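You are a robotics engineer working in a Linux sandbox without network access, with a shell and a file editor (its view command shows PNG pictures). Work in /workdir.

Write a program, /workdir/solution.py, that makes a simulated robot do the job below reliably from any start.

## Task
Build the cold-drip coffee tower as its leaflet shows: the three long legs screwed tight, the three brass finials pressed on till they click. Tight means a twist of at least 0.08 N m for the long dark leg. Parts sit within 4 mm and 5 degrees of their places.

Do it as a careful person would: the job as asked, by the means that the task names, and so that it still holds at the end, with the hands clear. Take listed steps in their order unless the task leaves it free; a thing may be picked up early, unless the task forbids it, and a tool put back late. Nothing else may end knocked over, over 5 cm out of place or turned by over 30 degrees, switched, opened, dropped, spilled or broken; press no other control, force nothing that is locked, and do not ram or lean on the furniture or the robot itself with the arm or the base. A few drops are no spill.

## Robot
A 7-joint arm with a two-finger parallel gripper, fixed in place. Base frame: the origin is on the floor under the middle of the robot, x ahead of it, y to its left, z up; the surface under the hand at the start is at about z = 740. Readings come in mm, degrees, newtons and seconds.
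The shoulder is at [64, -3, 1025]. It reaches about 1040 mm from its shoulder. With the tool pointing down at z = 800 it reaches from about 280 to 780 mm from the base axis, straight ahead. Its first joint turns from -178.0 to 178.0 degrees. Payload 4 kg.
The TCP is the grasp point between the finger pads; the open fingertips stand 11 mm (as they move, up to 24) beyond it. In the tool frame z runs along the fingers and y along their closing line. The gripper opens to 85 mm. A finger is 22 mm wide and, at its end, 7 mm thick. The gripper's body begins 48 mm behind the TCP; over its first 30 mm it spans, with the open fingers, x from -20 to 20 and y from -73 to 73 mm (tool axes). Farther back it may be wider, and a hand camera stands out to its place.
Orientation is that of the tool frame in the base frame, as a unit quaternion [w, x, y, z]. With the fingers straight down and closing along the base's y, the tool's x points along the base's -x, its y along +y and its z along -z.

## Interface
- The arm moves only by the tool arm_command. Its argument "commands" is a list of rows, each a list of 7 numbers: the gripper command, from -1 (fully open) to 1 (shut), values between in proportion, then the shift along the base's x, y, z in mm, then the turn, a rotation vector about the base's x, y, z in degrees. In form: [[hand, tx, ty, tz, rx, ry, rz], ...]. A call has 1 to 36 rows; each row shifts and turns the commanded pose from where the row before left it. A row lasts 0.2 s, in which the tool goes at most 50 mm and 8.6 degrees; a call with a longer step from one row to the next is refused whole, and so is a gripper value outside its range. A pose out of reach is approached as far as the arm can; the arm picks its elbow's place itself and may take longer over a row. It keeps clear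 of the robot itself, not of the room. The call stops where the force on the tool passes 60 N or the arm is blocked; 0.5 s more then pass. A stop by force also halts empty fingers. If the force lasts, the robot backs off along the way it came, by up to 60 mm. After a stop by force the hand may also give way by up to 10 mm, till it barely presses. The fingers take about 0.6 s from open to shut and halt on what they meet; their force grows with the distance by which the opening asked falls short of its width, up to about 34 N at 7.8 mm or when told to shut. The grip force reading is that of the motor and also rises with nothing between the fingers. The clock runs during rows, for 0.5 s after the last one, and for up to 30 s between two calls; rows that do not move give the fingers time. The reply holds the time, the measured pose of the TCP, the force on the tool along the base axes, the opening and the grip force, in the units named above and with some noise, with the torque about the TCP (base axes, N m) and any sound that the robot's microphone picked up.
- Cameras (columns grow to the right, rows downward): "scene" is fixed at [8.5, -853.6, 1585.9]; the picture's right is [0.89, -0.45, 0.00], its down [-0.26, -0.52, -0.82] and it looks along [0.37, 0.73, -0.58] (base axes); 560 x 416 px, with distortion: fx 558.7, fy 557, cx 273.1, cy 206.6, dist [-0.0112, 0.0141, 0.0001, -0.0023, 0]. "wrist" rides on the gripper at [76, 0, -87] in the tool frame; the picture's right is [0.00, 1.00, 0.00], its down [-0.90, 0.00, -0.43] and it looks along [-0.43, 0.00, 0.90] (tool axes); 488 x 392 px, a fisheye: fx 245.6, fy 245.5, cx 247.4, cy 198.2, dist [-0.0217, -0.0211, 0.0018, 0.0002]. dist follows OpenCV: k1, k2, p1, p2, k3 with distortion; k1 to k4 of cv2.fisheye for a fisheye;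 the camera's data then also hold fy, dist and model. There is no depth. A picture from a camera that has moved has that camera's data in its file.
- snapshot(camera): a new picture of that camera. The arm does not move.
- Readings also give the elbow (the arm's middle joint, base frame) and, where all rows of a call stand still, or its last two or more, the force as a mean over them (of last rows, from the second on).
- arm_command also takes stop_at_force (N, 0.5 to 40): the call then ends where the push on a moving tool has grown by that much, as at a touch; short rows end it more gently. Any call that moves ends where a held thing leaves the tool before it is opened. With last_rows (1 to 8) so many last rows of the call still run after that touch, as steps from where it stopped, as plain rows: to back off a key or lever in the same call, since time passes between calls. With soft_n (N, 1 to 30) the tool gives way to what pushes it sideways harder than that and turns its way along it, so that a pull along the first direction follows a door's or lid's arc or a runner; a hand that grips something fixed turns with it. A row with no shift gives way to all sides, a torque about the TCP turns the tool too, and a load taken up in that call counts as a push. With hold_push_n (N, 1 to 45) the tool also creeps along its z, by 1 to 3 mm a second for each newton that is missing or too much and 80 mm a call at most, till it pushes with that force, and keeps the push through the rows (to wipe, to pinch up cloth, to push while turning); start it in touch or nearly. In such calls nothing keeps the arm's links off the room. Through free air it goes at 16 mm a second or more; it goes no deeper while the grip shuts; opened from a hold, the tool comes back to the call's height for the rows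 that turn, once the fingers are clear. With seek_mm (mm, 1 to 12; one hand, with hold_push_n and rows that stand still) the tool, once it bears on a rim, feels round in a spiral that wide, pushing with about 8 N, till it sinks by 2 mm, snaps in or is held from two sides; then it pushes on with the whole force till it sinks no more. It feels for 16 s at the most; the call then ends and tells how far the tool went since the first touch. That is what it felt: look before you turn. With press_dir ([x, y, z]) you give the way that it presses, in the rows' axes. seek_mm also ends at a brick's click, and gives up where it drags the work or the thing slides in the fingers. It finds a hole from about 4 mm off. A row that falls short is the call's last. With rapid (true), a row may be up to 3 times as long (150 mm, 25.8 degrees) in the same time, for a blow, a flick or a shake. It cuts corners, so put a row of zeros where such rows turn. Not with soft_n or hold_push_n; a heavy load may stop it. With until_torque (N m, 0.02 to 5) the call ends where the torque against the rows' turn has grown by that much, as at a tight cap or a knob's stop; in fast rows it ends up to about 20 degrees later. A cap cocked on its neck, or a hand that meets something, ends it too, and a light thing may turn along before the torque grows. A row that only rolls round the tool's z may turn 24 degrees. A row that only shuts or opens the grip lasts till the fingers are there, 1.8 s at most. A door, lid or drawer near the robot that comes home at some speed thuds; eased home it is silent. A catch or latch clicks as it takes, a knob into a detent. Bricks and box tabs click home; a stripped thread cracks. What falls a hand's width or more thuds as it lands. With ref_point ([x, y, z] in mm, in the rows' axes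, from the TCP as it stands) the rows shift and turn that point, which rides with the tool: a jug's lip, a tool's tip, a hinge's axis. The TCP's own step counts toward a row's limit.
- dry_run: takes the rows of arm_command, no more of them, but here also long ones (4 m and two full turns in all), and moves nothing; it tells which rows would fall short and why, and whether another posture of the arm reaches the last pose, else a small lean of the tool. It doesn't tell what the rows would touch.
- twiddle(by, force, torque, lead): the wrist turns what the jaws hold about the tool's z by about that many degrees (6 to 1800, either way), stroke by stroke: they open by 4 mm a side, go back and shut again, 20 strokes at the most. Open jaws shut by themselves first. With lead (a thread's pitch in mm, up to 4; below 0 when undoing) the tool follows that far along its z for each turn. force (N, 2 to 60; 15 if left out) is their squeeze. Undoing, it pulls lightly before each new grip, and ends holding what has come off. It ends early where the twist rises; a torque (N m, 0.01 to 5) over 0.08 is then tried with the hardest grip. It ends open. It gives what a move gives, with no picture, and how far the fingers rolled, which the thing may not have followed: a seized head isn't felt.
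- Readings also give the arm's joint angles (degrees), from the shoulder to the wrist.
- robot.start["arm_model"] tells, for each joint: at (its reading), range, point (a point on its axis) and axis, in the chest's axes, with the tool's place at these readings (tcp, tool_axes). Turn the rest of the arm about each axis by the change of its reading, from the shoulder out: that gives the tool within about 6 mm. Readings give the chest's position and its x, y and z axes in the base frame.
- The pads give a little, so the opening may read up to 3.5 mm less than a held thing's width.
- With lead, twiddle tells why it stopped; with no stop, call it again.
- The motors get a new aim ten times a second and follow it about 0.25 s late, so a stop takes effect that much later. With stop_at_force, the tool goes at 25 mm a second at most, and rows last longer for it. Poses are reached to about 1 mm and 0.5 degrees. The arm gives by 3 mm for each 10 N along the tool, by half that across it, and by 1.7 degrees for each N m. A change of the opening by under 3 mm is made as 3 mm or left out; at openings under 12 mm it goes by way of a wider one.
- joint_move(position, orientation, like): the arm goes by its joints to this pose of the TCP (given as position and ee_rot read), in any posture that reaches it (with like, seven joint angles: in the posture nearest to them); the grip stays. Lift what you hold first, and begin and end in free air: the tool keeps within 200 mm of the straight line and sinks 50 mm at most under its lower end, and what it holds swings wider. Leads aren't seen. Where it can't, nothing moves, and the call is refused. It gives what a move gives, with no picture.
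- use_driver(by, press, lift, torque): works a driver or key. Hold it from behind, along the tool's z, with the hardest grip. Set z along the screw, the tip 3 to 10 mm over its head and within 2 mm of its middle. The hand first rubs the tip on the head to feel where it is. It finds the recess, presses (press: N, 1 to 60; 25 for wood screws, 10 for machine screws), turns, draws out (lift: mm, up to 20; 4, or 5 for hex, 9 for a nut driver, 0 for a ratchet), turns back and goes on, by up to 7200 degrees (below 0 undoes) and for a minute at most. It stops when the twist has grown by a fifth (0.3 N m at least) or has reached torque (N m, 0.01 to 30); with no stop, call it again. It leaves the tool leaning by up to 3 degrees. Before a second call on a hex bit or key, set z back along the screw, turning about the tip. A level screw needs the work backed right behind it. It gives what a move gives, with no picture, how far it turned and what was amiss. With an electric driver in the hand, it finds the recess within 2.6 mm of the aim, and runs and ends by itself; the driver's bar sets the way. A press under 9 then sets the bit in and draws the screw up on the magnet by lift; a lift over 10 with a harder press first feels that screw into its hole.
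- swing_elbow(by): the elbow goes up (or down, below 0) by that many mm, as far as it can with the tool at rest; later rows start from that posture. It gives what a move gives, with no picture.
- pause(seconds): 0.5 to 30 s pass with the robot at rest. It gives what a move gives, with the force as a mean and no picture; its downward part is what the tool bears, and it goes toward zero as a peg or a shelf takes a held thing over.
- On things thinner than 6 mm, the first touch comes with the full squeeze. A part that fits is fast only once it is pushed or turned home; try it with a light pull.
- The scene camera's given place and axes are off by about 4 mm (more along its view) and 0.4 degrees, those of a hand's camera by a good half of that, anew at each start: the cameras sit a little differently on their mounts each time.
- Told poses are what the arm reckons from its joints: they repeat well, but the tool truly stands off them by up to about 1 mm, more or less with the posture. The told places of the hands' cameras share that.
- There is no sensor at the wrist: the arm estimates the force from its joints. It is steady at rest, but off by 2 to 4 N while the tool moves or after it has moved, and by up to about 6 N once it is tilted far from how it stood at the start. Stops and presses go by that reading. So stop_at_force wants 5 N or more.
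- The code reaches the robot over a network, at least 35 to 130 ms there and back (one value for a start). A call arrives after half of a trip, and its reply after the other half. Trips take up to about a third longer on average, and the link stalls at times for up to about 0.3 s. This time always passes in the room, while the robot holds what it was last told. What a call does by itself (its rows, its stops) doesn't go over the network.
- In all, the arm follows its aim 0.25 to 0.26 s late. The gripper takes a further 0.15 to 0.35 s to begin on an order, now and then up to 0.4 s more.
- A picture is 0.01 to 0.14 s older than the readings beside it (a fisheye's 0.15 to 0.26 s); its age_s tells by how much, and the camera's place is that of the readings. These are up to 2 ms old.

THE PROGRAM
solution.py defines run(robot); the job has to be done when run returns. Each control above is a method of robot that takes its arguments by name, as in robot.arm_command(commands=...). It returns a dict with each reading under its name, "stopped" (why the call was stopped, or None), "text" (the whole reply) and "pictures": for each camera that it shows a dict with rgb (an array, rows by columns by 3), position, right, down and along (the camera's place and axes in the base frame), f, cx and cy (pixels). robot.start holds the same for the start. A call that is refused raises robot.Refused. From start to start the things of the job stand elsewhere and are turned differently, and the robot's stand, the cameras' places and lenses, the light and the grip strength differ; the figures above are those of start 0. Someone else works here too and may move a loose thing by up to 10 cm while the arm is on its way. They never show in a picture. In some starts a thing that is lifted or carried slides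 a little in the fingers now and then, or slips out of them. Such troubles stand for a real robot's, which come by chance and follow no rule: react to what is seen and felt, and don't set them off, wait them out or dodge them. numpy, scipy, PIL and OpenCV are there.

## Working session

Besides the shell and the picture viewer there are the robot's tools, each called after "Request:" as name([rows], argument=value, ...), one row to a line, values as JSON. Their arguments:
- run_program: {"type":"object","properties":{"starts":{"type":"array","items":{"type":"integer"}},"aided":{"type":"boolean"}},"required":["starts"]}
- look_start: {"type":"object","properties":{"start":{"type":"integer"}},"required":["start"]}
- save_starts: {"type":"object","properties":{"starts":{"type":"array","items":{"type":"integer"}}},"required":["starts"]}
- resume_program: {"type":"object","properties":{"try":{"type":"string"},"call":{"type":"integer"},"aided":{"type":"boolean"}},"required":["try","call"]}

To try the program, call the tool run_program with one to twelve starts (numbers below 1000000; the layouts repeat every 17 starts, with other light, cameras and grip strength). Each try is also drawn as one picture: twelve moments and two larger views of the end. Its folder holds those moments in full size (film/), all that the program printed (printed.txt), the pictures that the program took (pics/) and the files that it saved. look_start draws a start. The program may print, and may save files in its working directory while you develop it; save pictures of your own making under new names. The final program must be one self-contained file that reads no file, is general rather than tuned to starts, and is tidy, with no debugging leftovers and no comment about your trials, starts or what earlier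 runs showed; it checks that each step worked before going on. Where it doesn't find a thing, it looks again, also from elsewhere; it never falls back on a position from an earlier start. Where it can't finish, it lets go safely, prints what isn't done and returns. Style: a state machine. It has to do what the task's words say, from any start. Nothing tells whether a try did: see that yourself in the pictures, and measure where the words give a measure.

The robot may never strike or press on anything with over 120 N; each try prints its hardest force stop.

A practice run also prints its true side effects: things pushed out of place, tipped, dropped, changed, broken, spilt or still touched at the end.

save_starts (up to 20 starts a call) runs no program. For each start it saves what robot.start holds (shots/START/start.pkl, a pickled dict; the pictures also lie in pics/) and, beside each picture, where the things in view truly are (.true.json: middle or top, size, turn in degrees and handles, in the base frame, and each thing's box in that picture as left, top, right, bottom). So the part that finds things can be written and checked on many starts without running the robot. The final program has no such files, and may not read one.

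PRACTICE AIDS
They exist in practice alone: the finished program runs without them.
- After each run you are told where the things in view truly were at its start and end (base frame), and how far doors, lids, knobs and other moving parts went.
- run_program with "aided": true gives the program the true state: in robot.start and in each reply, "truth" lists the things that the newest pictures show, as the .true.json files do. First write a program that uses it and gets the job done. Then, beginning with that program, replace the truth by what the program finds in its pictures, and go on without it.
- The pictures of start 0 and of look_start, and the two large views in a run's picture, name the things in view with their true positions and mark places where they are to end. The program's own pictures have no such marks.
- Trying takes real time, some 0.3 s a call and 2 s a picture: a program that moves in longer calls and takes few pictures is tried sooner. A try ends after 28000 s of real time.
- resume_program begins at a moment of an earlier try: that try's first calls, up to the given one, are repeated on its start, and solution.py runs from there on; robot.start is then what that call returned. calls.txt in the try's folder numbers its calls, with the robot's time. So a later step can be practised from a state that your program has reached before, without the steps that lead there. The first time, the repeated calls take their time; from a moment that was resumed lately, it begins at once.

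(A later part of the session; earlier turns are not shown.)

View /workdir/tmp/a.png

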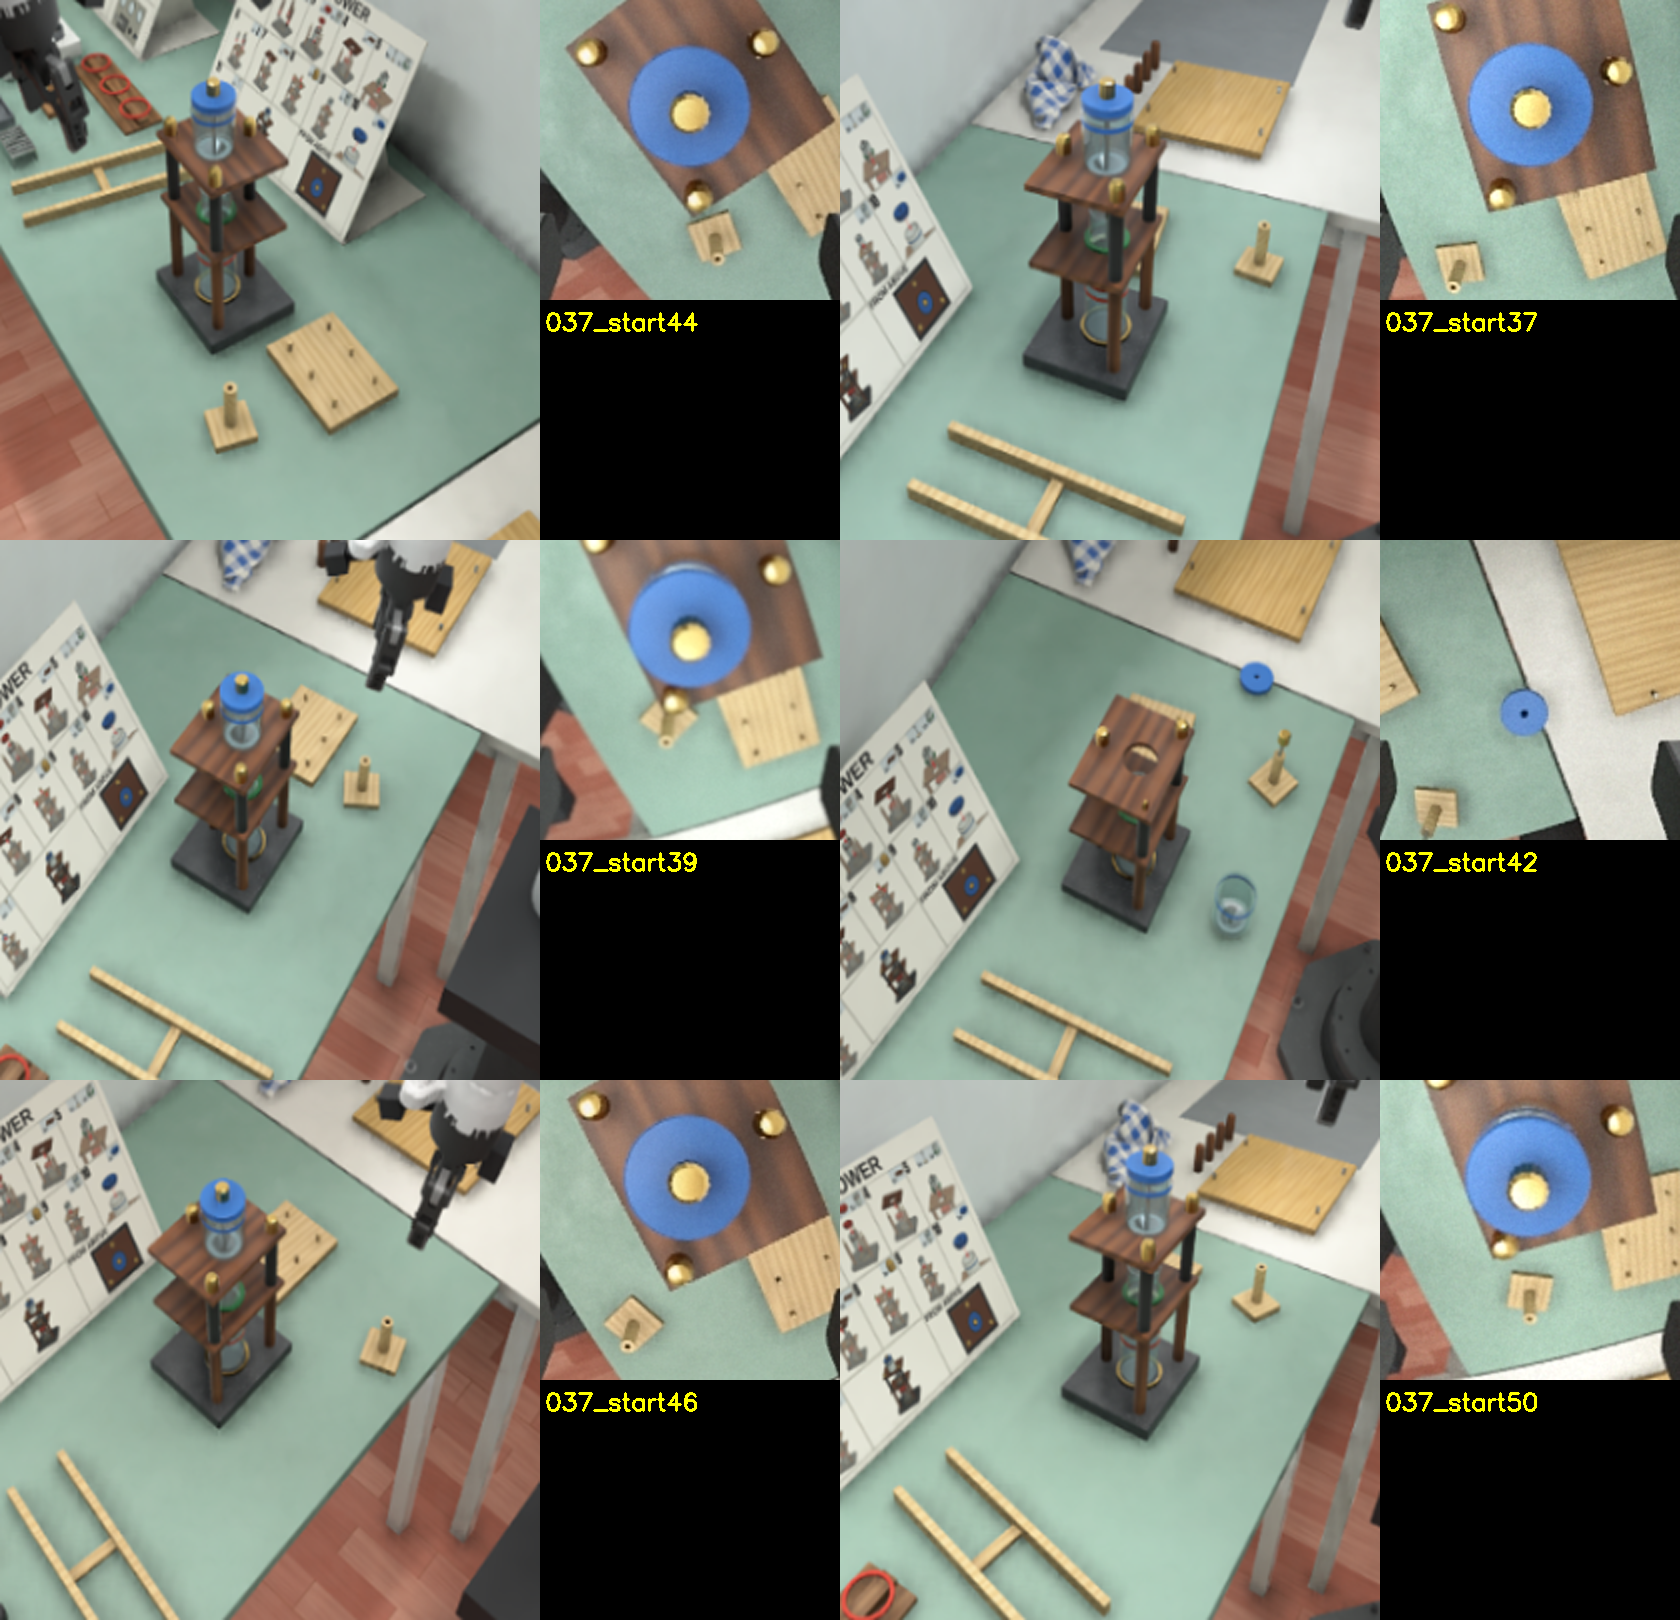

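```bash
cd /workdir; grep -n -i -E "left the tool|thud|sound" runs/037_start42/calls.txt | cut -c1-260 | head -30; head -3 runs/037_start42/calls.txt | cut -c1-300; cat dev/pics.py; ls -la --time-style=full-iso runs/037_start*/printed.txt runs/037_start*/solution.py
```

```text
1 0.8 s arm_command
2 8.9 s joint_move
3 9.9 s arm_command
import sys,glob,re,cv2,numpy as np
run=sys.argv[1]; a,b=int(sys.argv[2]),int(sys.argv[3]); cols=int(sys.argv[4]) if len(sys.argv)>4 else 6; sc=float(sys.argv[5]) if len(sys.argv)>5 else .66
F=sorted((int(re.search(r'(\d+)_wrist',f)[1]),f) for f in glob.glob(f'/workdir/runs/{run}/pics/*_wrist.png'))
ims=[]
for n,f in F:
    if a<=n<=b: im=cv2.resize(cv2.imread(f),None,fx=sc,fy=sc,interpolation=cv2.INTER_AREA); cv2.putText(im,str(n),(3,14),0,.5,(0,255,255),1); ims.append(im)
while len(ims)%cols: ims.append(ims[0]*0)
cv2.imwrite('/workdir/tmp/a.png',np.vstack([np.hstack(ims[i:i+cols]) for i in range(0,len(ims),cols)]))
-rw-r--r-- 1 agent agent     19 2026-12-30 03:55:00.746746150 +0000 runs/037_start37/printed.txt
-rw-r--r-- 1 agent agent 104219 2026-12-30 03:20:36.794574788 +0000 runs/037_start37/solution.py
-rw-r--r-- 1 agent agent     19 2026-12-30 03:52:36.974246657 +0000 runs/037_start39/printed.txt
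-rw-r--r-- 1 agent agent 104219 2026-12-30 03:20:36.785135591 +0000 runs/037_start39/solution.py
-rw-r--r-- 1 agent agent   1205 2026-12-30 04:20:03.630316110 +0000 runs/037_start42/printed.txt
-rw-r--r-- 1 agent agent 104219 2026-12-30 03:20:37.345810202 +0000 runs/037_start42/solution.py
-rw-r--r-- 1 agent agent    308 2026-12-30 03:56:54.950257538 +0000 runs/037_start44/printed.txt
-rw-r--r-- 1 agent agent 104219 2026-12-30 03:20:49.411970042 +0000 runs/037_start44/solution.py
-rw-r--r-- 1 agent agent     19 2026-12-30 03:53:20.158818724 +0000 runs/037_start46/printed.txt
-rw-r--r-- 1 agent agent 104219 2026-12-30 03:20:48.491749854 +0000 runs/037_start46/solution.py
-rw-r--r-- 1 agent agent     19 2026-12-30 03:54:12.204446990 +0000 runs/037_start50/printed.txt
-rw-r--r-- 1 agent agent 104219 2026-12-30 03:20:36.795476488 +0000 runs/037_start50/solution.py
```

```bash
cd /workdir; cat src/g_job.py
```

```text
# ---------------------------------------------------------------- the job

SWEEP = [(330, a) for a in (-65, -35, -5, 25, 55)] + [(560, a) for a in (55, 31, 7, -17, -41, -65)]
THREAD = 4.0
PECKS = [np.zeros(3), *(1.3 * heading(np.arange(0, 360, 60))), *(2.6 * heading(np.arange(30, 360, 60)))]
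PATIENCE = 12


def aloft(distance, azimuth):
    """A pose high over the table."""
    return Pose(SHOULDER + heading(azimuth) * distance, pointing_down(azimuth, 10)).at_height(1130)


class Job:
    """The state machine: each state is a method that returns the next one."""

    def __init__(self, robot):
        self.robot, self.arm, self.scene = robot, Arm(robot), Scene()
        self.table_colour, self.mount_error = np.array([140.0, 170.0, 155.0]), None
        self.views, self.checked, self.cleared = [], [], []
        self.part = self.plan = self.shelf = self.stroke = None
        self.hold = self.held_width = self.origin = None
        self.felt_home = False
        self.troubles = self.attempts = 0

    def run(self):
        state = self.survey
        while state:
            try:
                state = state()
            except (Trouble, self.robot.Refused) as trouble:
                print(f"trouble with part {len(self.scene.built) + 1}: {trouble}")
                self.troubles += 1
                state = self.recover if self.troubles <= PATIENCE and self.arm.knocks < 3 else self.give_up

    # ---- moving and looking

    def in_the_way(self):
        return self.scene.things(but=[self.part] if self.hold else [])

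    def body(self):
        opening = max(self.arm.opening, 8)
        return laden(self.part, self.hold, opening) if self.hold else skin_of(hand_solids(opening))

    def way_to(self, goal):
        return route(self.arm.pose, goal, self.body(), self.in_the_way(), CARRYING if self.hold else EMPTY_HANDED)

    def travel(self, goal):
        poses = self.way_to(goal)
        if poses is None:
            raise Trouble("there is no free way for the hand")
        self.arm.follow(poses)

    def open_wide(self):
        """Opens the hand, after rising to where the fingers have room for that."""
        heights = np.arange(0, 300, 10)
        points = self.arm.pose(skin_of(hand_solids(WIDE_OPEN))) + np.outer(heights, UP)[:, None]
        height = heights[np.argmax(crowding(points, self.scene.things()) < 100)]
        if height:
            self.arm.rise(height + 5)
        self.arm.grip(WIDE_OPEN)

    def picture(self):
        self.arm.rest()
        view = View(self.robot.snapshot(camera="wrist")["pictures"]["wrist"], self.table_colour)
        self.table_colour = view.table_colour
        if self.mount_error is not None:
            view.mount(self.mount_error)
        view.hide(self.arm.pose, hand_solids(self.arm.opening))
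        return view

    def look_at(self, point, distance, turned=0.0, through=(), leaning=0.0):
        """A picture of a point from about that distance, with the hand turned about so far off its azimuth."""
        sight = np.array([-np.sin(np.radians(20)), 0, np.cos(np.radians(20))])
        poses, costs = [], []
        for farther, roll, lean in product((0, 60, 130, 220), range(-150, 151, 15), (0, 12, 25, 40, 55, -15)):
            axes = pointing_down(bearing(point - SHOULDER) + roll, lean)
            poses.append(Pose(point - axes @ (sight * (distance + farther) + CAMERA), axes))
            costs.append(farther / 40 + abs(roll - turned) / 15 + abs(lean - leaning) / 12)
        body, things = self.body(), self.in_the_way()
        around = point + 14 * heading(np.arange(0, 360, 60))
        for hidden, k in product((0, 3, 6), np.argsort(costs)):
            pose = poses[k]
            if (slack(pose.p, pose.R) > 6 and blocked(around, pose(CAMERA), self.scene.things(through)).sum() <= hidden
                    and pose_costs([pose], body, things)[0] < 4 and self.way_to(pose)):
                self.travel(pose)
                return self.picture()
        raise Trouble("there is no place to look from")

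    # ---- the part in the hand

    def goal(self):
        """The pose that the part is being taken to."""
        return (self.shelf or self.scene.seat()) @ self.plan.rest

    def entry(self):
        return 0.0 if self.shelf else self.scene.step.entry

    def tool_at_goal(self, above):
        return (self.goal() @ self.hold.inverse()).moved(above * UP)

    def height_over_goal(self):
        return self.arm.pose(self.hold.p)[2] - self.goal().p[2]

    def start_of_seat(self):
        """How far over its seat the part comes to rest by itself."""
        return THREAD if self.scene.step.kind is LEG else 0.0

    def holds(self):
        return bool(self.hold) and abs(self.arm.opening - self.held_width) < 1.8

    def confirm_hold(self):
        if not self.holds():
            raise Trouble(f"the {self.part.kind.name} has slipped out of the fingers")
        self.part.pose = self.arm.pose @ self.hold

    def pivot(self):
        """A frame between the pads, with its axes across them, toward them and up."""
        return standing(*self.part.pose(self.plan.grip.middle), bearing(self.arm.pose.R[:, 1]) - 90)

    def fit_hold(self, view, spread, searches):
        return self.scene.fit([view], [self.part], spread, searches, self.pivot())

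    def inspect_hold(self):
        """Takes a picture of the part in the fingers, and follows it where it has plainly swung or slid sideways."""
        view, part = self.picture(), self.part
        self.confirm_hold()
        straight, swung = (self.fit_hold(view, spread, (18, 12, 7, 4, 2, 2))
                           for spread in ((0, 0, 8, 0, 0, 0), (1, 0, 8, 0, 4, 1)))
        if swung.reaches(0.65) and swung.met > 1.3 * straight.met:
            middle = part.pose(self.plan.grip.middle)
            part.pose = (swung.change @ part.pose).moved((middle - swung.change(middle)) * UP)
            self.hold = self.arm.pose.inverse() @ part.pose
        return view.without([part, Thing(part.kind, part.pose.moved(-SLIDE * UP))])

    def come_within_reach(self):
        """Turns the goal about its axis where the arm could not otherwise hold the part straight over it."""
        rests = [standing(0, 0, 0, spin) @ self.plan.rest for spin in sorted(wrap(np.array(ALL_ROUND)), key=abs)]
        tools = [(self.scene.seat() @ rest @ self.hold.inverse()).moved((self.entry() + 16) * UP) for rest in rests]
        best = np.argmax([min(slack(tool.p, tool.R), -3) for tool in tools])
        if best:
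            self.plan.rest = rests[best]
            self.arm.follow([tools[best]])

    def sight_pin(self):
        """Holds the valve pin beside the lid's hole, where its tip shows well, and follows it where it has swung."""
        for _ in range(3):
            self.arm.settle(self.tool_at_goal(self.entry() + 16).moved(17 * self.arm.pose.R[:, 1]), self.hold.p)
            view = self.picture().without(thing for thing in self.scene.built if thing.kind is FINIAL)
            self.confirm_hold()
            pivot = self.pivot()
            swing = find_swing(view, self.part, pivot)
            self.hold = self.arm.pose.inverse() @ Pose(pivot.p, pivot.R @ turn(swing)) @ pivot.inverse() @ self.part.pose
            self.come_within_reach()
            if np.linalg.norm(swing) < 2:
                return

    def lower(self, aside):
        """Takes the part that far to the side of its seat and lowers it till it touches; tells at what height."""
        near = self.entry() + 3
        self.arm.settle(self.tool_at_goal(max(self.height_over_goal(), near)).moved(aside), self.hold.p)
        if not self.arm.feel((near - self.height_over_goal()) * UP):
            self.arm.settle(self.tool_at_goal(near).moved(aside), self.hold.p)
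            self.arm.feel(-(near + 6 - self.start_of_seat()) * UP)
        self.confirm_hold()
        return self.height_over_goal()

    def lift_off(self):
        """Lifts the part over the rim of its seat, even if it has slid far down in the fingers."""
        self.arm.rise(self.entry() + 4 - np.clip(self.height_over_goal() - 30, 0, self.entry()), 4.0)

    def goes_home(self, aside):
        if self.part.kind is VALVE:
            self.sight_pin()
        if self.lower(aside) > self.start_of_seat() + 2:
            self.arm.press(10)
            self.confirm_hold()
        if abs(self.height_over_goal() - self.start_of_seat()) <= (ASKEW if self.plan.grip.tilt else 2.5):
            return True
        self.arm.ease_off()
        self.lift_off()
        return False

    def find_shelf(self):
        """A free spot to which the part in the hand can be taken, or else the place that it came from."""
        for spot in self.scene.free_spots(self.part):
            shelves = [spot @ standing(0, 0, 0, spin) for spin in ALL_ROUND]
            tools = [shelf @ self.plan.rest @ self.hold.inverse() for shelf in shelves]
            costs = pose_costs(tools, skin_of(hand_solids(self.arm.opening + 10)), self.in_the_way(), HEADROOM)
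            if costs.min() < 100 and self.way_to(tools[costs.argmin()].moved(HEADROOM * UP)):
                return shelves[costs.argmin()]
        return self.origin @ self.plan.rest.inverse()

    def clear_part(self):
        """Raises the fingers till they are over the part."""
        self.arm.rise(max(self.part.skin[:, 2].max() + 12 - self.arm.pose(self.body())[:, 2].min(), 10))

    # ---- states

    def survey(self):
        """Sweeps the camera over the table and finds the tower and the parts."""
        if self.scene.base:
            self.travel(aloft(330, bearing(self.arm.pose.p - SHOULDER)))
        self.arm.grip(WIDE_OPEN)
        self.arm.unfold(aloft(*SWEEP[0]).moved(20 * UP))
        self.views = []
        for place in SWEEP:
            self.arm.follow([aloft(*place)], 45)
            self.views.append(self.picture())
        if self.mount_error is None:
            likeness, pose = Chart(self.views, (520, 0), 680, 4.0).find(BASE)[0]
            if likeness < 0.4:
                raise Trouble("the base is not to be seen")
            self.scene.base = Thing(BASE, pose)
        elif not self.scene.follow_tower(self.views) and not self.scene.find_tower(self.views):
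            raise Trouble("the tower is not to be seen")
        self.scene.find_others(self.views)
        if self.mount_error is None:
            return self.calibrate
        self.scene.take_stock(self.views)
        self.scene.note_bare_table()
        return self.choose

    def calibrate(self):
        """Looks at the base from several sides, to learn how the camera sits on the hand."""
        scene = self.scene
        self.arm.raise_elbow()
        scene.find_missing(self.views)
        views = [self.look_at(scene.base.pose((5, 0, 30)), distance, turned, [scene.base])
                 for distance, turned in ((300, -105), (210, -75), (190, -15), (290, 15), (210, 60), (250, 105))]
        result = match(views, [scene.base], scene.things(but=[scene.base]), scene.base.pose, (10, 10, 0, 0, 0, 5),
                       (14, 9, 5, 3, 2, 2), (3, 3, 3, 0.5, 0.5, 0.5))
        if not result.reaches(0.6):
            raise Trouble("the base is not where it was")
        scene.base.pose, self.mount_error = result.change @ scene.base.pose, result.mount
        self.views += views
        for view in self.views:
            view.mount(self.mount_error)
        scene.loose = []
        scene.find_others(self.views)
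        scene.find_missing(self.views)
        scene.note_rest()
        scene.note_bare_table()
        scene.note_start(self.views)
        return self.choose

    def choose(self):
        """Picks out the next part, or first one that the growing tower would box in."""
        scene = self.scene
        if len(scene.built) == len(STEPS):
            return self.finish
        kind = scene.step.kind
        for thing in scene.loose:
            if thing.kind is not kind and thing not in self.checked:
                self.checked.append(thing)
                if not thing.upright or boxed_in(scene, thing):
                    self.part = thing
                    return self.prepare
        candidates = [thing for thing in scene.loose if thing.kind is kind]
        if candidates:
            if self.part not in candidates:
                self.part = min(candidates, key=lambda thing: np.linalg.norm(thing.pose.p - scene.seat().p))
            return self.prepare
        if self.felt_home and self.troubles > 2:
            self.part = Thing(kind, scene.seat())
            scene.loose.append(self.part)
            return self.accept
        self.part, scene.ghosts = None, []
        scene.upset.setdefault(kind, scene.seat().p)
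        raise Trouble(f"no {kind.name} is to be seen")

    def examine(self):
        """Has a close look at the part; tells whether it is there."""
        scene, part = self.scene, self.part
        in_stand = part.kind is VALVE and part.upright
        if part.kind in scene.upset and not scene.in_seat(part) and not in_stand:
            views = [self.look_at(part.middle, 170 + part.kind.height / 2, turned, [part], -15) for turned in (-105, 0, 105)]
            return scene.identify(views, part) > (0.27 if part.kind in (BEAKER, TANK, CYLINDER, FILTER) else 0.4)
        views = (self.look_at(part.middle, distance + part.kind.height / 2, turned, [part], -15 * in_stand)
                 for distance, turned in ((230, 0), (290, 75)))
        return any(scene.refine([view], part) for view in views)

    def prepare(self):
        """Plans how to take the part to its seat, or else to a better place on the table."""
        scene, part = self.scene, self.part
        self.attempts += 1
        if self.attempts > PATIENCE + 4:
            return self.give_up
        self.open_wide()
        self.arm.raise_elbow()
        if not self.examine():
            scene.rule_out(part)
            raise Trouble(f"the {part.kind.name} is not where it was")
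        self.shelf = self.plan = None
        if part.kind is scene.step.kind and (part.upright or part.kind is VALVE):
            self.plan = plan_to_seat(scene, part)
        if self.plan is None:
            self.shelf, self.plan = plan_to_table(scene, part)
        return self.grasp if self.plan else self.make_room

    def make_room(self):
        """Pushes a part that the hand cannot grip into the open, or else first moves aside what stands nearest to it."""
        scene, part = self.scene, self.part
        self.stroke = plan_push(scene, part)
        if self.stroke:
            return self.push
        distances = {thing: thing.beside(part.skin).min() for thing in scene.loose if thing not in (part, *self.cleared)}
        for thing in sorted(distances, key=distances.get):
            self.shelf, self.plan = plan_to_table(scene, thing) if distances[thing] < 110 else (None, None)
            if self.plan:
                self.part = thing
                self.cleared.append(thing)
                return self.grasp
        raise Trouble(f"the hand cannot get at the {part.kind.name}")

    def push(self):
        """Pushes the part along with the shut fingers."""
        start, shift = self.stroke
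        rise = (self.part.skin[:, 2].max() + 12 - start(skin_of(hand_solids(0)))[:, 2].min()) * UP
        self.arm.grip(0)
        self.travel(start.moved(rise))
        self.arm.settle(start.moved(rise))
        if self.arm.feel(-rise, 9.0, 4.0) or self.arm.feel(shift, 9.0, 4.0):
            self.scene.barred.append(start)
        self.part.pose = self.part.pose.moved((self.arm.pose.p - start.p) * (1, 1, 0))
        self.scene.lose(self.part)
        self.arm.follow([self.arm.pose.moved(-4 * unit(shift))])
        self.arm.rise(rise[2] + 20)
        return self.search

    def grasp(self):
        """Hovers over the part, looks closely, goes down and grips it."""
        part, grip = self.part, self.plan.grip
        rise = hover(part, grip)
        self.arm.grip(grip.width + grip.play)
        self.travel((part.pose @ self.plan.tool).moved(rise))
        result = self.scene.fit([self.picture()], [part], (4, 4, 0, 0, 0, 2), (8, 5, 3, 2))
        if result.reaches():
            part.pose = result.change @ part.pose
        elif (result.shown >= 20 and not result.reaches(0.5 if part.upright else 0.3) and self.troubles < 4
              and not self.scene.in_seat(part)):
            self.scene.rule_out(part)
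            raise Trouble(f"the {part.kind.name} is not where it was")
        target = part.pose @ self.plan.tool
        self.arm.settle(target.moved(rise))
        if self.arm.feel(target.p - self.arm.pose.p, 9.0, 4.0):
            self.scene.barred.append(target)
            raise Trouble(f"the fingers met something on their way to the {part.kind.name}")
        self.arm.settle(target, (0, 0, fingertips(grip.width)))
        self.arm.grip(grip.width - 5)
        self.arm.rest(1)
        if abs(self.arm.opening - grip.width + 0.3) > 2.5:
            raise Trouble(f"the fingers did not close on the {part.kind.name}")
        hold = self.arm.pose.inverse() @ part.pose
        self.hold, self.held_width = hold.moved((0, -hold(grip.middle)[1], 0)), self.arm.opening
        if part.kind in (LEG, FINIAL) and self.scene.in_seat(part):
            return self.release
        self.felt_home, self.origin = False, part.pose
        self.confirm_hold()
        result = self.fit_hold(self.picture(), (1.5, 0.3, 0, 0, 0, 2), (6, 4, 2, 2))
        if result.reaches(0.65):
            self.hold = self.arm.pose.inverse() @ result.change @ part.pose
        return self.draw_out if part.kind in self.scene.upset else self.carry

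    def draw_out(self):
        """Takes up a part that may be caught on something by feel, and out from under the tower's plates."""
        if any(self.arm.feel(shift, 9.0, 4.0) for shift in (8 * UP, self.plan.way_out, 12 * UP)):
            self.part.pose, self.hold = self.arm.pose @ self.hold, None
            raise Trouble(f"the {self.part.kind.name} is caught on something")
        return self.carry

    def carry(self):
        """Lifts the part, takes it over its seat and measures both."""
        self.arm.rise(20, 4.0)
        if self.part.kind is PLATE and not self.shelf:
            aside = -165 * unit(self.scene.base.pose.R @ np.multiply(self.plan.grip.middle, (1, 1, 0)))
            lookouts = [self.tool_at_goal(self.entry() + above).moved(aside) for above in range(70, 20, -10)]
            for lookout in [pose for pose in lookouts if slack(pose.p, pose.R) > 4 and self.way_to(pose)][:1]:
                self.travel(lookout)
                self.find_seat(self.inspect_hold())
        self.travel(self.tool_at_goal(self.entry() + HEADROOM))
        view = self.inspect_hold()
        if self.shelf:
            return self.put_down
        if self.part.kind is not PLATE:
            self.find_seat(view)
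        return self.seat

    def find_seat(self, view):
        if not self.scene.follow_tower([view]):
            raise Trouble("the tower is not where it was")

    def put_down(self):
        self.arm.settle(self.tool_at_goal(HEADROOM), self.hold.p)
        self.arm.feel(-(HEADROOM + 8) * UP)
        self.confirm_hold()
        return self.release

    def seat(self):
        """Lowers the part into its seat by feel."""
        self.arm.heard = ""
        return self.release if self.goes_home(PECKS[0]) else self.probe

    def probe(self):
        """Sets the part on the rim of its seat, to feel how far it has slid down in the fingers."""
        slide = self.lower(6.5 * self.arm.pose.R[:, 1] * (1, 1, 0)) - self.entry()
        self.arm.ease_off()
        if not -4 < slide < 32:
            raise Trouble("the seat is not to be felt where it should be")
        self.hold = self.hold.moved(-slide * UP @ self.arm.pose.R)
        self.arm.rise(3, 4.0)
        self.inspect_hold()
        return self.peck

    def peck(self):
        """Tries the seat again, and then a little to each side."""
        if any(self.goes_home(aside) for aside in PECKS):
            return self.release
        raise Trouble(f"the {self.part.kind.name} does not go into its seat")

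    def release(self):
        part = self.part
        self.arm.ease_off()
        part.pose, self.hold = self.arm.pose @ self.hold, None
        self.arm.grip(self.plan.grip.width + 10)
        if self.shelf:
            self.clear_part()
            part.pose = self.goal()
            return self.search if self.troubles > 1 else self.choose
        self.felt_home = part.kind not in (LEG, FINIAL)
        return {LEG: self.screw, FINIAL: self.snap_on}.get(part.kind, self.check)

    def screw(self):
        """Turns the leg down its stud till the twist rises, then nips it up till it slips in the hardest grip."""
        seat, grip = self.scene.seat(), GRIPS[LEG][0]
        start = Pose(seat.p) @ grip.tool(bearing(seat.p - SHOULDER) + 60, 0)
        turned = 0.0
        for _ in range(6):
            above = start.moved(max(THREAD - turned / 360, 0) * UP)
            self.arm.follow([above])
            self.arm.settle(above)
            rolled, tight = self.arm.twiddle(520, 0.14)
            turned += rolled
            if self.arm.opening < 10:
                raise Trouble("the leg is not between the fingers")
            if tight and (turned > 1300 or rolled < 20):
                break
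        else:
            raise Trouble("the leg does not come tight")
        self.arm.grip(0)
        self.arm.send([(0, 0, 0, 0, 0, -4)] * 6 + [np.zeros(6)] * 2)
        self.arm.grip(grip.width + 10)
        self.part.pose, self.felt_home = seat, True
        return self.check

    def snap_on(self):
        """Presses the finial with the shut fingertips, harder and harder, till it clicks."""
        self.clear_part()
        self.arm.grip(0)
        top = self.scene.seat()((0, 0, FINIAL.height + 7))
        leans = [(yaw, lean) for lean in (0, 6, -6, 12, -12) for yaw in range(0, 360, 15)]
        poses = [Pose(top, pointing_down(*way)) @ Pose((0, 0, -fingertips(0))) for way in leans]
        costs = pose_costs(poses, self.body(), self.scene.things(but=[self.part]), 10)
        above = poses[np.argmin(costs + [abs(lean) / 3 + abs(wrap(yaw - self.arm.pose.yaw)) / 90 for yaw, lean in leans])]
        self.travel(above.moved(10 * UP))
        self.arm.settle(above, (0, 0, fingertips(0)))
        self.arm.feel(-12 * UP)
        for _ in range(32):
            if "snap" in self.arm.heard or self.arm.force[2] > 53:
                break
            self.arm.send([(0, 0, -2, 0, 0, 0), np.zeros(6)])
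        self.arm.send([(0, 0, 10, 0, 0, 0)] * 4)
        if "snap" not in self.arm.heard:
            raise Trouble("the finial has not clicked")
        self.felt_home = True
        return self.check

    def check(self):
        """Looks from several sides whether the part sits where it belongs."""
        scene, part = self.scene, self.part
        self.clear_part()
        self.open_wide()
        for sides in ((-45, 45), (-100, 0, 100)):
            views = [self.look_at(part.pose((0, 0, part.kind.height)), 180, turned, [part]) for turned in sides]
            scene.follow_tower(views, (12, 7, 4, 2))
            part.pose = seat = scene.seat()
            if scene.refine(views, part, (2, 2, 0.5, 2, 2, 2), (5, 3, 2, 2), 0.6 if part.kind is VALVE else 0.38):
                break
        else:
            if part.kind is VALVE:
                scene.lose(part)
            raise Trouble(f"the {part.kind.name} is not to be seen in its place")
        off = np.linalg.norm((part.middle - seat((0, 0, part.kind.height / 2))) * (1, 1, 0.8))
        if off > 3.5 or part.pose.tilt > 4:
            raise Trouble(f"the {part.kind.name} sits {off:.0f} mm and {part.pose.tilt:.0f} degrees off its place")
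        part.pose = standing(*part.middle[:2], seat.p[2], seat.yaw)
        return self.accept

    def accept(self):
        self.scene.loose.remove(self.part)
        self.scene.built.append(self.part)
        self.scene.barred, self.cleared, self.part, self.felt_home = [], [], None, False
        self.troubles = self.attempts = 0
        return self.choose

    def recover(self):
        """Gets clear, then tries again with what is still in the hand, or looks for what is not."""
        scene, part = self.scene, self.part
        self.arm.rest()
        if self.holds():
            if self.troubles > 1 and part.kind is not VALVE and not self.shelf:
                self.shelf = self.find_shelf()
            self.arm.rise(self.entry() + 10)
            return self.carry
        if self.hold:
            part.pose, self.hold = self.arm.pose @ self.hold, None
            if not self.shelf and np.linalg.norm((part.pose.p - scene.seat().p)[:2]) < 10:
                part.pose = scene.seat().moved(self.start_of_seat() * UP)
            elif part.kind is VALVE and part.upright and np.linalg.norm((part.pose.p - self.origin.p)[:2]) < 25:
                part.pose = self.origin
            else:
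                part.pose = standing(*part.middle[:2], TABLE)
                scene.lose(part)
        if part:
            scene.upset.setdefault(part.kind, part.middle)
        if self.arm.opening > self.arm.asked + 1:
            self.arm.grip(self.arm.opening + 8)
        self.arm.rise(50)
        return self.search if part else self.survey

    def search(self):
        """Looks round the place where the part was last seen, and over the whole table if it is not there."""
        self.open_wide()
        self.views = [self.look_at(self.part.middle, 330, turned, [self.part]) for turned in (-75, 0, 75)]
        self.scene.take_stock(self.views)
        return self.survey if self.troubles > 1 or self.scene.lacks(self.part.kind) else self.choose

    def give_up(self):
        """Puts down what is in the hand, gets clear and tells what is missing."""
        with suppress(Trouble, self.robot.Refused):
            if self.holds():
                self.shelf = self.find_shelf()
                self.travel(self.tool_at_goal(HEADROOM))
        with suppress(Trouble, self.robot.Refused):
            if self.holds():
                self.arm.feel(-(self.arm.pose.p[2] - TABLE) * UP, pace=4.0)
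            self.arm.grip(self.arm.opening + 12)
            self.arm.rise(100)
        print("not done:", ", ".join(step.kind.name for step in STEPS[len(self.scene.built):]))
        return None

    def finish(self):
        self.travel(aloft(330, bearing(self.arm.pose.p - SHOULDER)))
        print("the tower is built")
        return None


def run(robot):
    Job(robot).run()
```

```bash
cd /workdir; ls runs/037_start42/pics | grep png | sed -n '1,400p' | tr '\n' ' ' | cut -c1-3000; echo; sed -n '640,1000p' runs/037_start42/calls.txt | awk '{printf "%s:%s:%s ", $1,$2,substr($4,1,4)}' | cut -c1-6000
```

```text
000_scene.png 000_wrist.png 006_wrist.png 009_wrist.png 013_wrist.png 017_wrist.png 020_wrist.png 024_wrist.png 027_wrist.png 031_wrist.png 034_wrist.png 038_wrist.png 041_wrist.png 048_wrist.png 052_wrist.png 056_wrist.png 060_wrist.png 063_wrist.png 067_wrist.png 074_wrist.png 079_wrist.png 099_wrist.png 1001_wrist.png 1004_wrist.png 1007_wrist.png 1011_wrist.png 1022_wrist.png 1030_wrist.png 1047_wrist.png 104_wrist.png 1050_wrist.png 1053_wrist.png 1059_wrist.png 1062_wrist.png 1065_wrist.png 1068_wrist.png 1071_wrist.png 1074_wrist.png 1077_wrist.png 1080_wrist.png 1083_wrist.png 1086_wrist.png 1089_wrist.png 1096_wrist.png 1099_wrist.png 1102_wrist.png 1106_wrist.png 1125_wrist.png 1133_wrist.png 1143_wrist.png 1146_wrist.png 1149_wrist.png 1155_wrist.png 1158_wrist.png 1161_wrist.png 1164_wrist.png 1167_wrist.png 1171_wrist.png 1174_wrist.png 1177_wrist.png 1180_wrist.png 1183_wrist.png 1186_wrist.png 1192_wrist.png 1195_wrist.png 1198_wrist.png 1202_wrist.png 1212_wrist.png 1220_wrist.png 1261_wrist.png 1264_wrist.png 1269_wrist.png 1272_wrist.png 1275_wrist.png 1282_wrist.png 1285_wrist.png 1288_wrist.png 1294_wrist.png 1297_wrist.png 1300_wrist.png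 1303_wrist.png 1306_wrist.png 1309_wrist.png 1312_wrist.png 1315_wrist.png 1319_wrist.png 1322_wrist.png 1325_wrist.png 1330_wrist.png 1333_wrist.png 1336_wrist.png 1340_wrist.png 1348_wrist.png 1356_wrist.png 1394_wrist.png 1397_wrist.png 1405_wrist.png 1408_wrist.png 1411_wrist.png 1414_wrist.png 1417_wrist.png 1420_wrist.png 1423_wrist.png 1426_wrist.png 1429_wrist.png 1432_wrist.png 1435_wrist.png 1443_wrist.png 1446_wrist.png 1449_wrist.png 1452_wrist.png 1455_wrist.png 1458_wrist.png 1461_wrist.png 1464_wrist.png 1467_wrist.png 1470_wrist.png 1473_wrist.png 1482_wrist.png 1485_wrist.png 1488_wrist.png 1491_wrist.png 1494_wrist.png 1497_wrist.png 1500_wrist.png 1503_wrist.png 1506_wrist.png 1509_wrist.png 1512_wrist.png 1520_wrist.png 1523_wrist.png 1526_wrist.png 1529_wrist.png 1532_wrist.png 1535_wrist.png 1538_wrist.png 153_wrist.png 1541_wrist.png 1544_wrist.png 1547_wrist.png 1550_wrist.png 1559_wrist.png 1562_wrist.png 1565_wrist.png 1568_wrist.png 1571_wrist.png 1574_wrist.png 1577_wrist.png 157_wrist.png 1580_wrist.png 1583_wrist.png 1586_wrist.png 1589_wrist.png 1597_wrist.png 1600_wrist.png 1603_wrist.png 1606_wrist.png 1609_wrist.png 1612_wrist.png 1615_wrist.png 1618_wrist.png 161_wrist.png 1621_wrist.png 1624_wrist.png 1627_wrist.png 1635_wrist.png 1638_wrist.png 1641_wrist.png 1644_wrist.png 1647_wrist.png 1650_wrist.png 1653_wrist.png 1656_wrist.png 1659_wrist.png 165_wrist.png 1663_wrist.png 1666_wrist.png 1674_wrist.png 1677_wrist.png 1680_wrist.png 1683_wrist.png 1686_wrist.png 1689_wrist.png 1692_wrist.png 1695_wrist.png 1698_wrist.png 1701_wrist.png 1704_wrist.png 1712_wrist.png 1715_wrist.png 1718_wrist.png 1721_wrist.png 1724_wrist.png 1727_wrist.png 1730_wrist.png 1733_wrist.png 1736_wrist.png 1739_wrist.png 173_wrist.png 1742_wrist.png 1751_wrist.png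 1754_wrist.pn

640:1427.4:arm_ 641:1428.5:arm_ 642:1429.5:arm_ 643:1430.5:arm_ 644:1431.5:arm_ 645:1432.5:arm_ 646:1433.5:arm_ 647:1434.5:arm_ 648:1435.6:arm_ 649:1441.5:arm_ 650:1442.3:arm_ 651:1443.5:arm_ 652:1444.7:arm_ 653:1446.0:arm_ 654:1448.7:arm_ 655:1449.8:arm_ 656:1449.9:snap 657:1456.0:arm_ 658:1457.1:arm_ 659:1457.2:snap 660:1459.5:arm_ 661:1463.7:arm_ 662:1464.7:arm_ 663:1464.8:snap 664:1471.4:arm_ 665:1479.3:arm_ 666:1481.2:arm_ 667:1482.2:arm_ 668:1482.3:snap 669:1483.4:arm_ 670:1484.4:arm_ 671:1485.4:arm_ 672:1486.4:arm_ 673:1487.5:arm_ 674:1489.9:arm_ 675:1490.9:arm_ 676:1492.1:arm_ 677:1492.9:arm_ 678:1493.9:arm_ 679:1494.0:snap 680:1496.1:arm_ 681:1497.8:arm_ 682:1498.8:arm_ 683:1500.4:arm_ 684:1502.1:arm_ 685:1510.3:arm_ 686:1515.3:arm_ 687:1516.3:arm_ 688:1516.4:snap 689:1522.8:arm_ 690:1523.8:arm_ 691:1523.9:snap 692:1529.3:arm_ 693:1530.4:arm_ 694:1530.5:snap 695:1544.7:arm_ 696:1553.0:arm_ 697:1557.0:arm_ 698:1558.0:arm_ 699:1558.1:snap 700:1565.2:arm_ 701:1566.2:arm_ 702:1566.3:snap 703:1572.5:arm_ 704:1573.5:arm_ 705:1573.6:snap 706:1599.4:arm_ 707:1607.3:arm_ 708:1611.9:arm_ 709:1612.9:arm_ 710:1613.9:arm_ 711:1615.8:arm_ 712:1619.0:arm_ 713:1620.0:arm_ 714:1621.4:arm_ 715:1623.0:arm_ 716:1628.2:arm_ 717:1629.2:arm_ 718:1629.3:snap 719:1634.5:arm_ 720:1635.5:arm_ 721:1635.6:snap 722:1640.5:arm_ 723:1641.5:arm_ 724:1641.6:snap 725:1672.1:arm_ 726:1673.0:swin 727:1681.7:arm_ 728:1685.9:arm_ 729:1686.9:arm_ 730:1687.0:snap 731:1693.8:arm_ 732:1694.9:arm_ 733:1695.0:snap 734:1703.7:arm_ 735:1704.5:arm_ 736:1705.5:arm_ 737:1705.6:snap 738:1711.8:arm_ 739:1713.4:arm_ 740:1714.3:arm_ 741:1722.8:arm_ 742:1724.5:arm_ 743:1725.5:arm_ 744:1725.6:snap 745:1731.4:arm_ 746:1732.5:arm_ 747:1732.6:snap 748:1739.8:arm_ 749:1740.8:arm_ 750:1740.9:snap 751:1760.0:arm_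 752:1760.8:arm_ 753:1763.0:join 754:1764.0:arm_ 755:1765.1:arm_ 756:1765.2:snap 757:1766.8:arm_ 758:1767.8:arm_ 759:1768.0:snap 760:1769.6:arm_ 761:1770.6:arm_ 762:1770.7:snap 763:1772.5:arm_ 764:1773.5:arm_ 765:1773.6:snap 766:1775.4:arm_ 767:1776.5:arm_ 768:1776.6:snap 769:1778.7:arm_ 770:1779.8:arm_ 771:1779.9:snap 772:1782.1:arm_ 773:1783.1:arm_ 774:1783.2:snap 775:1785.4:arm_ 776:1786.4:arm_ 777:1786.5:snap 778:1788.6:arm_ 779:1789.6:arm_ 780:1789.7:snap 781:1791.9:arm_ 782:1792.9:arm_ 783:1793.0:snap 784:1795.2:arm_ 785:1796.2:arm_ 786:1796.3:snap 787:1810.9:arm_ 788:1812.3:swin 789:1820.6:arm_ 790:1824.6:arm_ 791:1825.7:arm_ 792:1825.8:snap 793:1832.2:arm_ 794:1833.2:arm_ 795:1833.4:snap 796:1840.0:arm_ 797:1841.0:arm_ 798:1841.1:snap 799:1846.2:arm_ 800:1847.8:arm_ 801:1848.7:arm_ 802:1856.7:arm_ 803:1858.2:arm_ 804:1859.2:arm_ 805:1859.3:snap 806:1863.2:arm_ 807:1864.2:arm_ 808:1864.3:snap 809:1868.3:arm_ 810:1869.3:arm_ 811:1869.4:snap 812:1886.7:arm_ 813:1887.5:arm_ 814:1890.1:join 815:1891.9:arm_ 816:1892.9:arm_ 817:1893.0:snap 818:1894.7:arm_ 819:1895.7:arm_ 820:1895.8:snap 821:1897.4:arm_ 822:1898.4:arm_ 823:1898.5:snap 824:1900.2:arm_ 825:1901.2:arm_ 826:1901.3:snap 827:1903.1:arm_ 828:1904.1:arm_ 829:1904.2:snap 830:1906.5:arm_ 831:1907.5:arm_ 832:1907.6:snap 833:1909.8:arm_ 834:1910.8:arm_ 835:1910.9:snap 836:1913.0:arm_ 837:1914.0:arm_ 838:1914.1:snap 839:1916.3:arm_ 840:1917.3:arm_ 841:1917.4:snap 842:1919.6:arm_ 843:1920.6:arm_ 844:1920.7:snap 845:1922.9:arm_ 846:1924.0:arm_ 847:1924.1:snap 848:1934.2:arm_ 849:1935.6:swin 850:1943.8:arm_ 851:1944.8:arm_ 852:1945.8:arm_ 853:1945.9:snap 854:1953.2:arm_ 855:1954.2:arm_ 856:1954.4:snap 857:1962.4:arm_ 858:1963.4:arm_ 859:1963.5:snap 860:1968.3:arm_ 861:1973.9:arm_ 862:1975.0:arm_ 863:1975.1:snap 864:1976.1:arm_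 865:1977.2:arm_ 866:1978.2:arm_ 867:1979.2:arm_ 868:1980.2:arm_ 869:1981.2:arm_ 870:1982.2:arm_ 871:1983.2:arm_ 872:1985.5:arm_ 873:1986.5:arm_ 874:1987.5:arm_ 875:1988.5:arm_ 876:1989.5:arm_ 877:1990.5:arm_ 878:1991.6:arm_ 879:1992.6:arm_ 880:1993.6:arm_ 881:1995.0:arm_ 882:1995.8:arm_ 883:1996.8:arm_ 884:1997.0:snap 885:1998.2:arm_ 886:1999.1:arm_ 887:2000.5:arm_ 888:2002.5:arm_ 889:2004.1:arm_ 890:2005.1:arm_ 891:2006.7:arm_ 892:2008.4:arm_ 893:2016.5:arm_ 894:2017.5:arm_ 895:2018.5:arm_ 896:2018.6:snap 897:2024.2:arm_ 898:2025.2:arm_ 899:2025.4:snap 900:2030.8:arm_ 901:2031.8:arm_ 902:2031.9:snap 903:2050.3:arm_ 904:2051.1:arm_ 905:2053.5:join 906:2054.5:arm_ 907:2055.5:arm_ 908:2055.7:snap 909:2057.3:arm_ 910:2058.3:arm_ 911:2058.4:snap 912:2060.0:arm_ 913:2061.1:arm_ 914:2061.2:snap 915:2063.0:arm_ 916:2064.0:arm_ 917:2064.1:snap 918:2065.7:arm_ 919:2066.8:arm_ 920:2066.9:snap 921:2069.1:arm_ 922:2070.1:arm_ 923:2070.2:snap 924:2072.4:arm_ 925:2073.4:arm_ 926:2073.5:snap 927:2075.7:arm_ 928:2076.7:arm_ 929:2076.8:snap 930:2079.0:arm_ 931:2080.1:arm_ 932:2080.2:snap 933:2082.3:arm_ 934:2083.4:arm_ 935:2083.5:snap 936:2085.7:arm_ 937:2086.7:arm_ 938:2086.8:snap 939:2110.5:arm_ 940:2111.9:swin 941:2120.2:arm_ 942:2124.4:arm_ 943:2125.4:arm_ 944:2125.5:snap 945:2132.5:arm_ 946:2133.5:arm_ 947:2133.6:snap 948:2140.2:arm_ 949:2141.2:arm_ 950:2141.4:snap 951:2151.3:arm_ 952:2155.8:arm_ 953:2156.8:arm_ 954:2156.9:snap 955:2158.0:arm_ 956:2159.0:arm_ 957:2160.0:arm_ 958:2161.0:arm_ 959:2162.0:arm_ 960:2164.4:arm_ 961:2165.4:arm_ 962:2167.2:arm_ 963:2168.0:arm_ 964:2169.0:arm_ 965:2169.2:snap 966:2170.4:arm_ 967:2171.2:arm_ 968:2172.7:arm_ 969:2174.7:arm_ 970:2180.7:arm_ 971:2181.7:arm_ 972:2181.8:snap 973:2183.0:arm_ 974:2184.0:arm_ 975:2185.0:arm_ 976:2186.0:arm_ 977:2187.0:arm_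 978:2188.0:arm_ 979:2189.1:arm_ 980:2190.1:arm_ 981:2197.9:arm_ 982:2199.5:arm_ 983:2200.3:arm_ 984:2201.5:arm_ 985:2202.7:arm_ 986:2204.2:arm_ 987:2209.6:arm_ 988:2210.6:arm_ 989:2210.7:snap 990:2215.7:arm_ 991:2216.7:arm_ 992:2216.8:snap 993:2221.7:arm_ 994:2222.8:arm_ 995:2222.9:snap 996:2241.2:arm_ 997:2242.0:arm_ 998:2244.9:join 999:2245.9:arm_ 1000:2246.9:arm_ 
```

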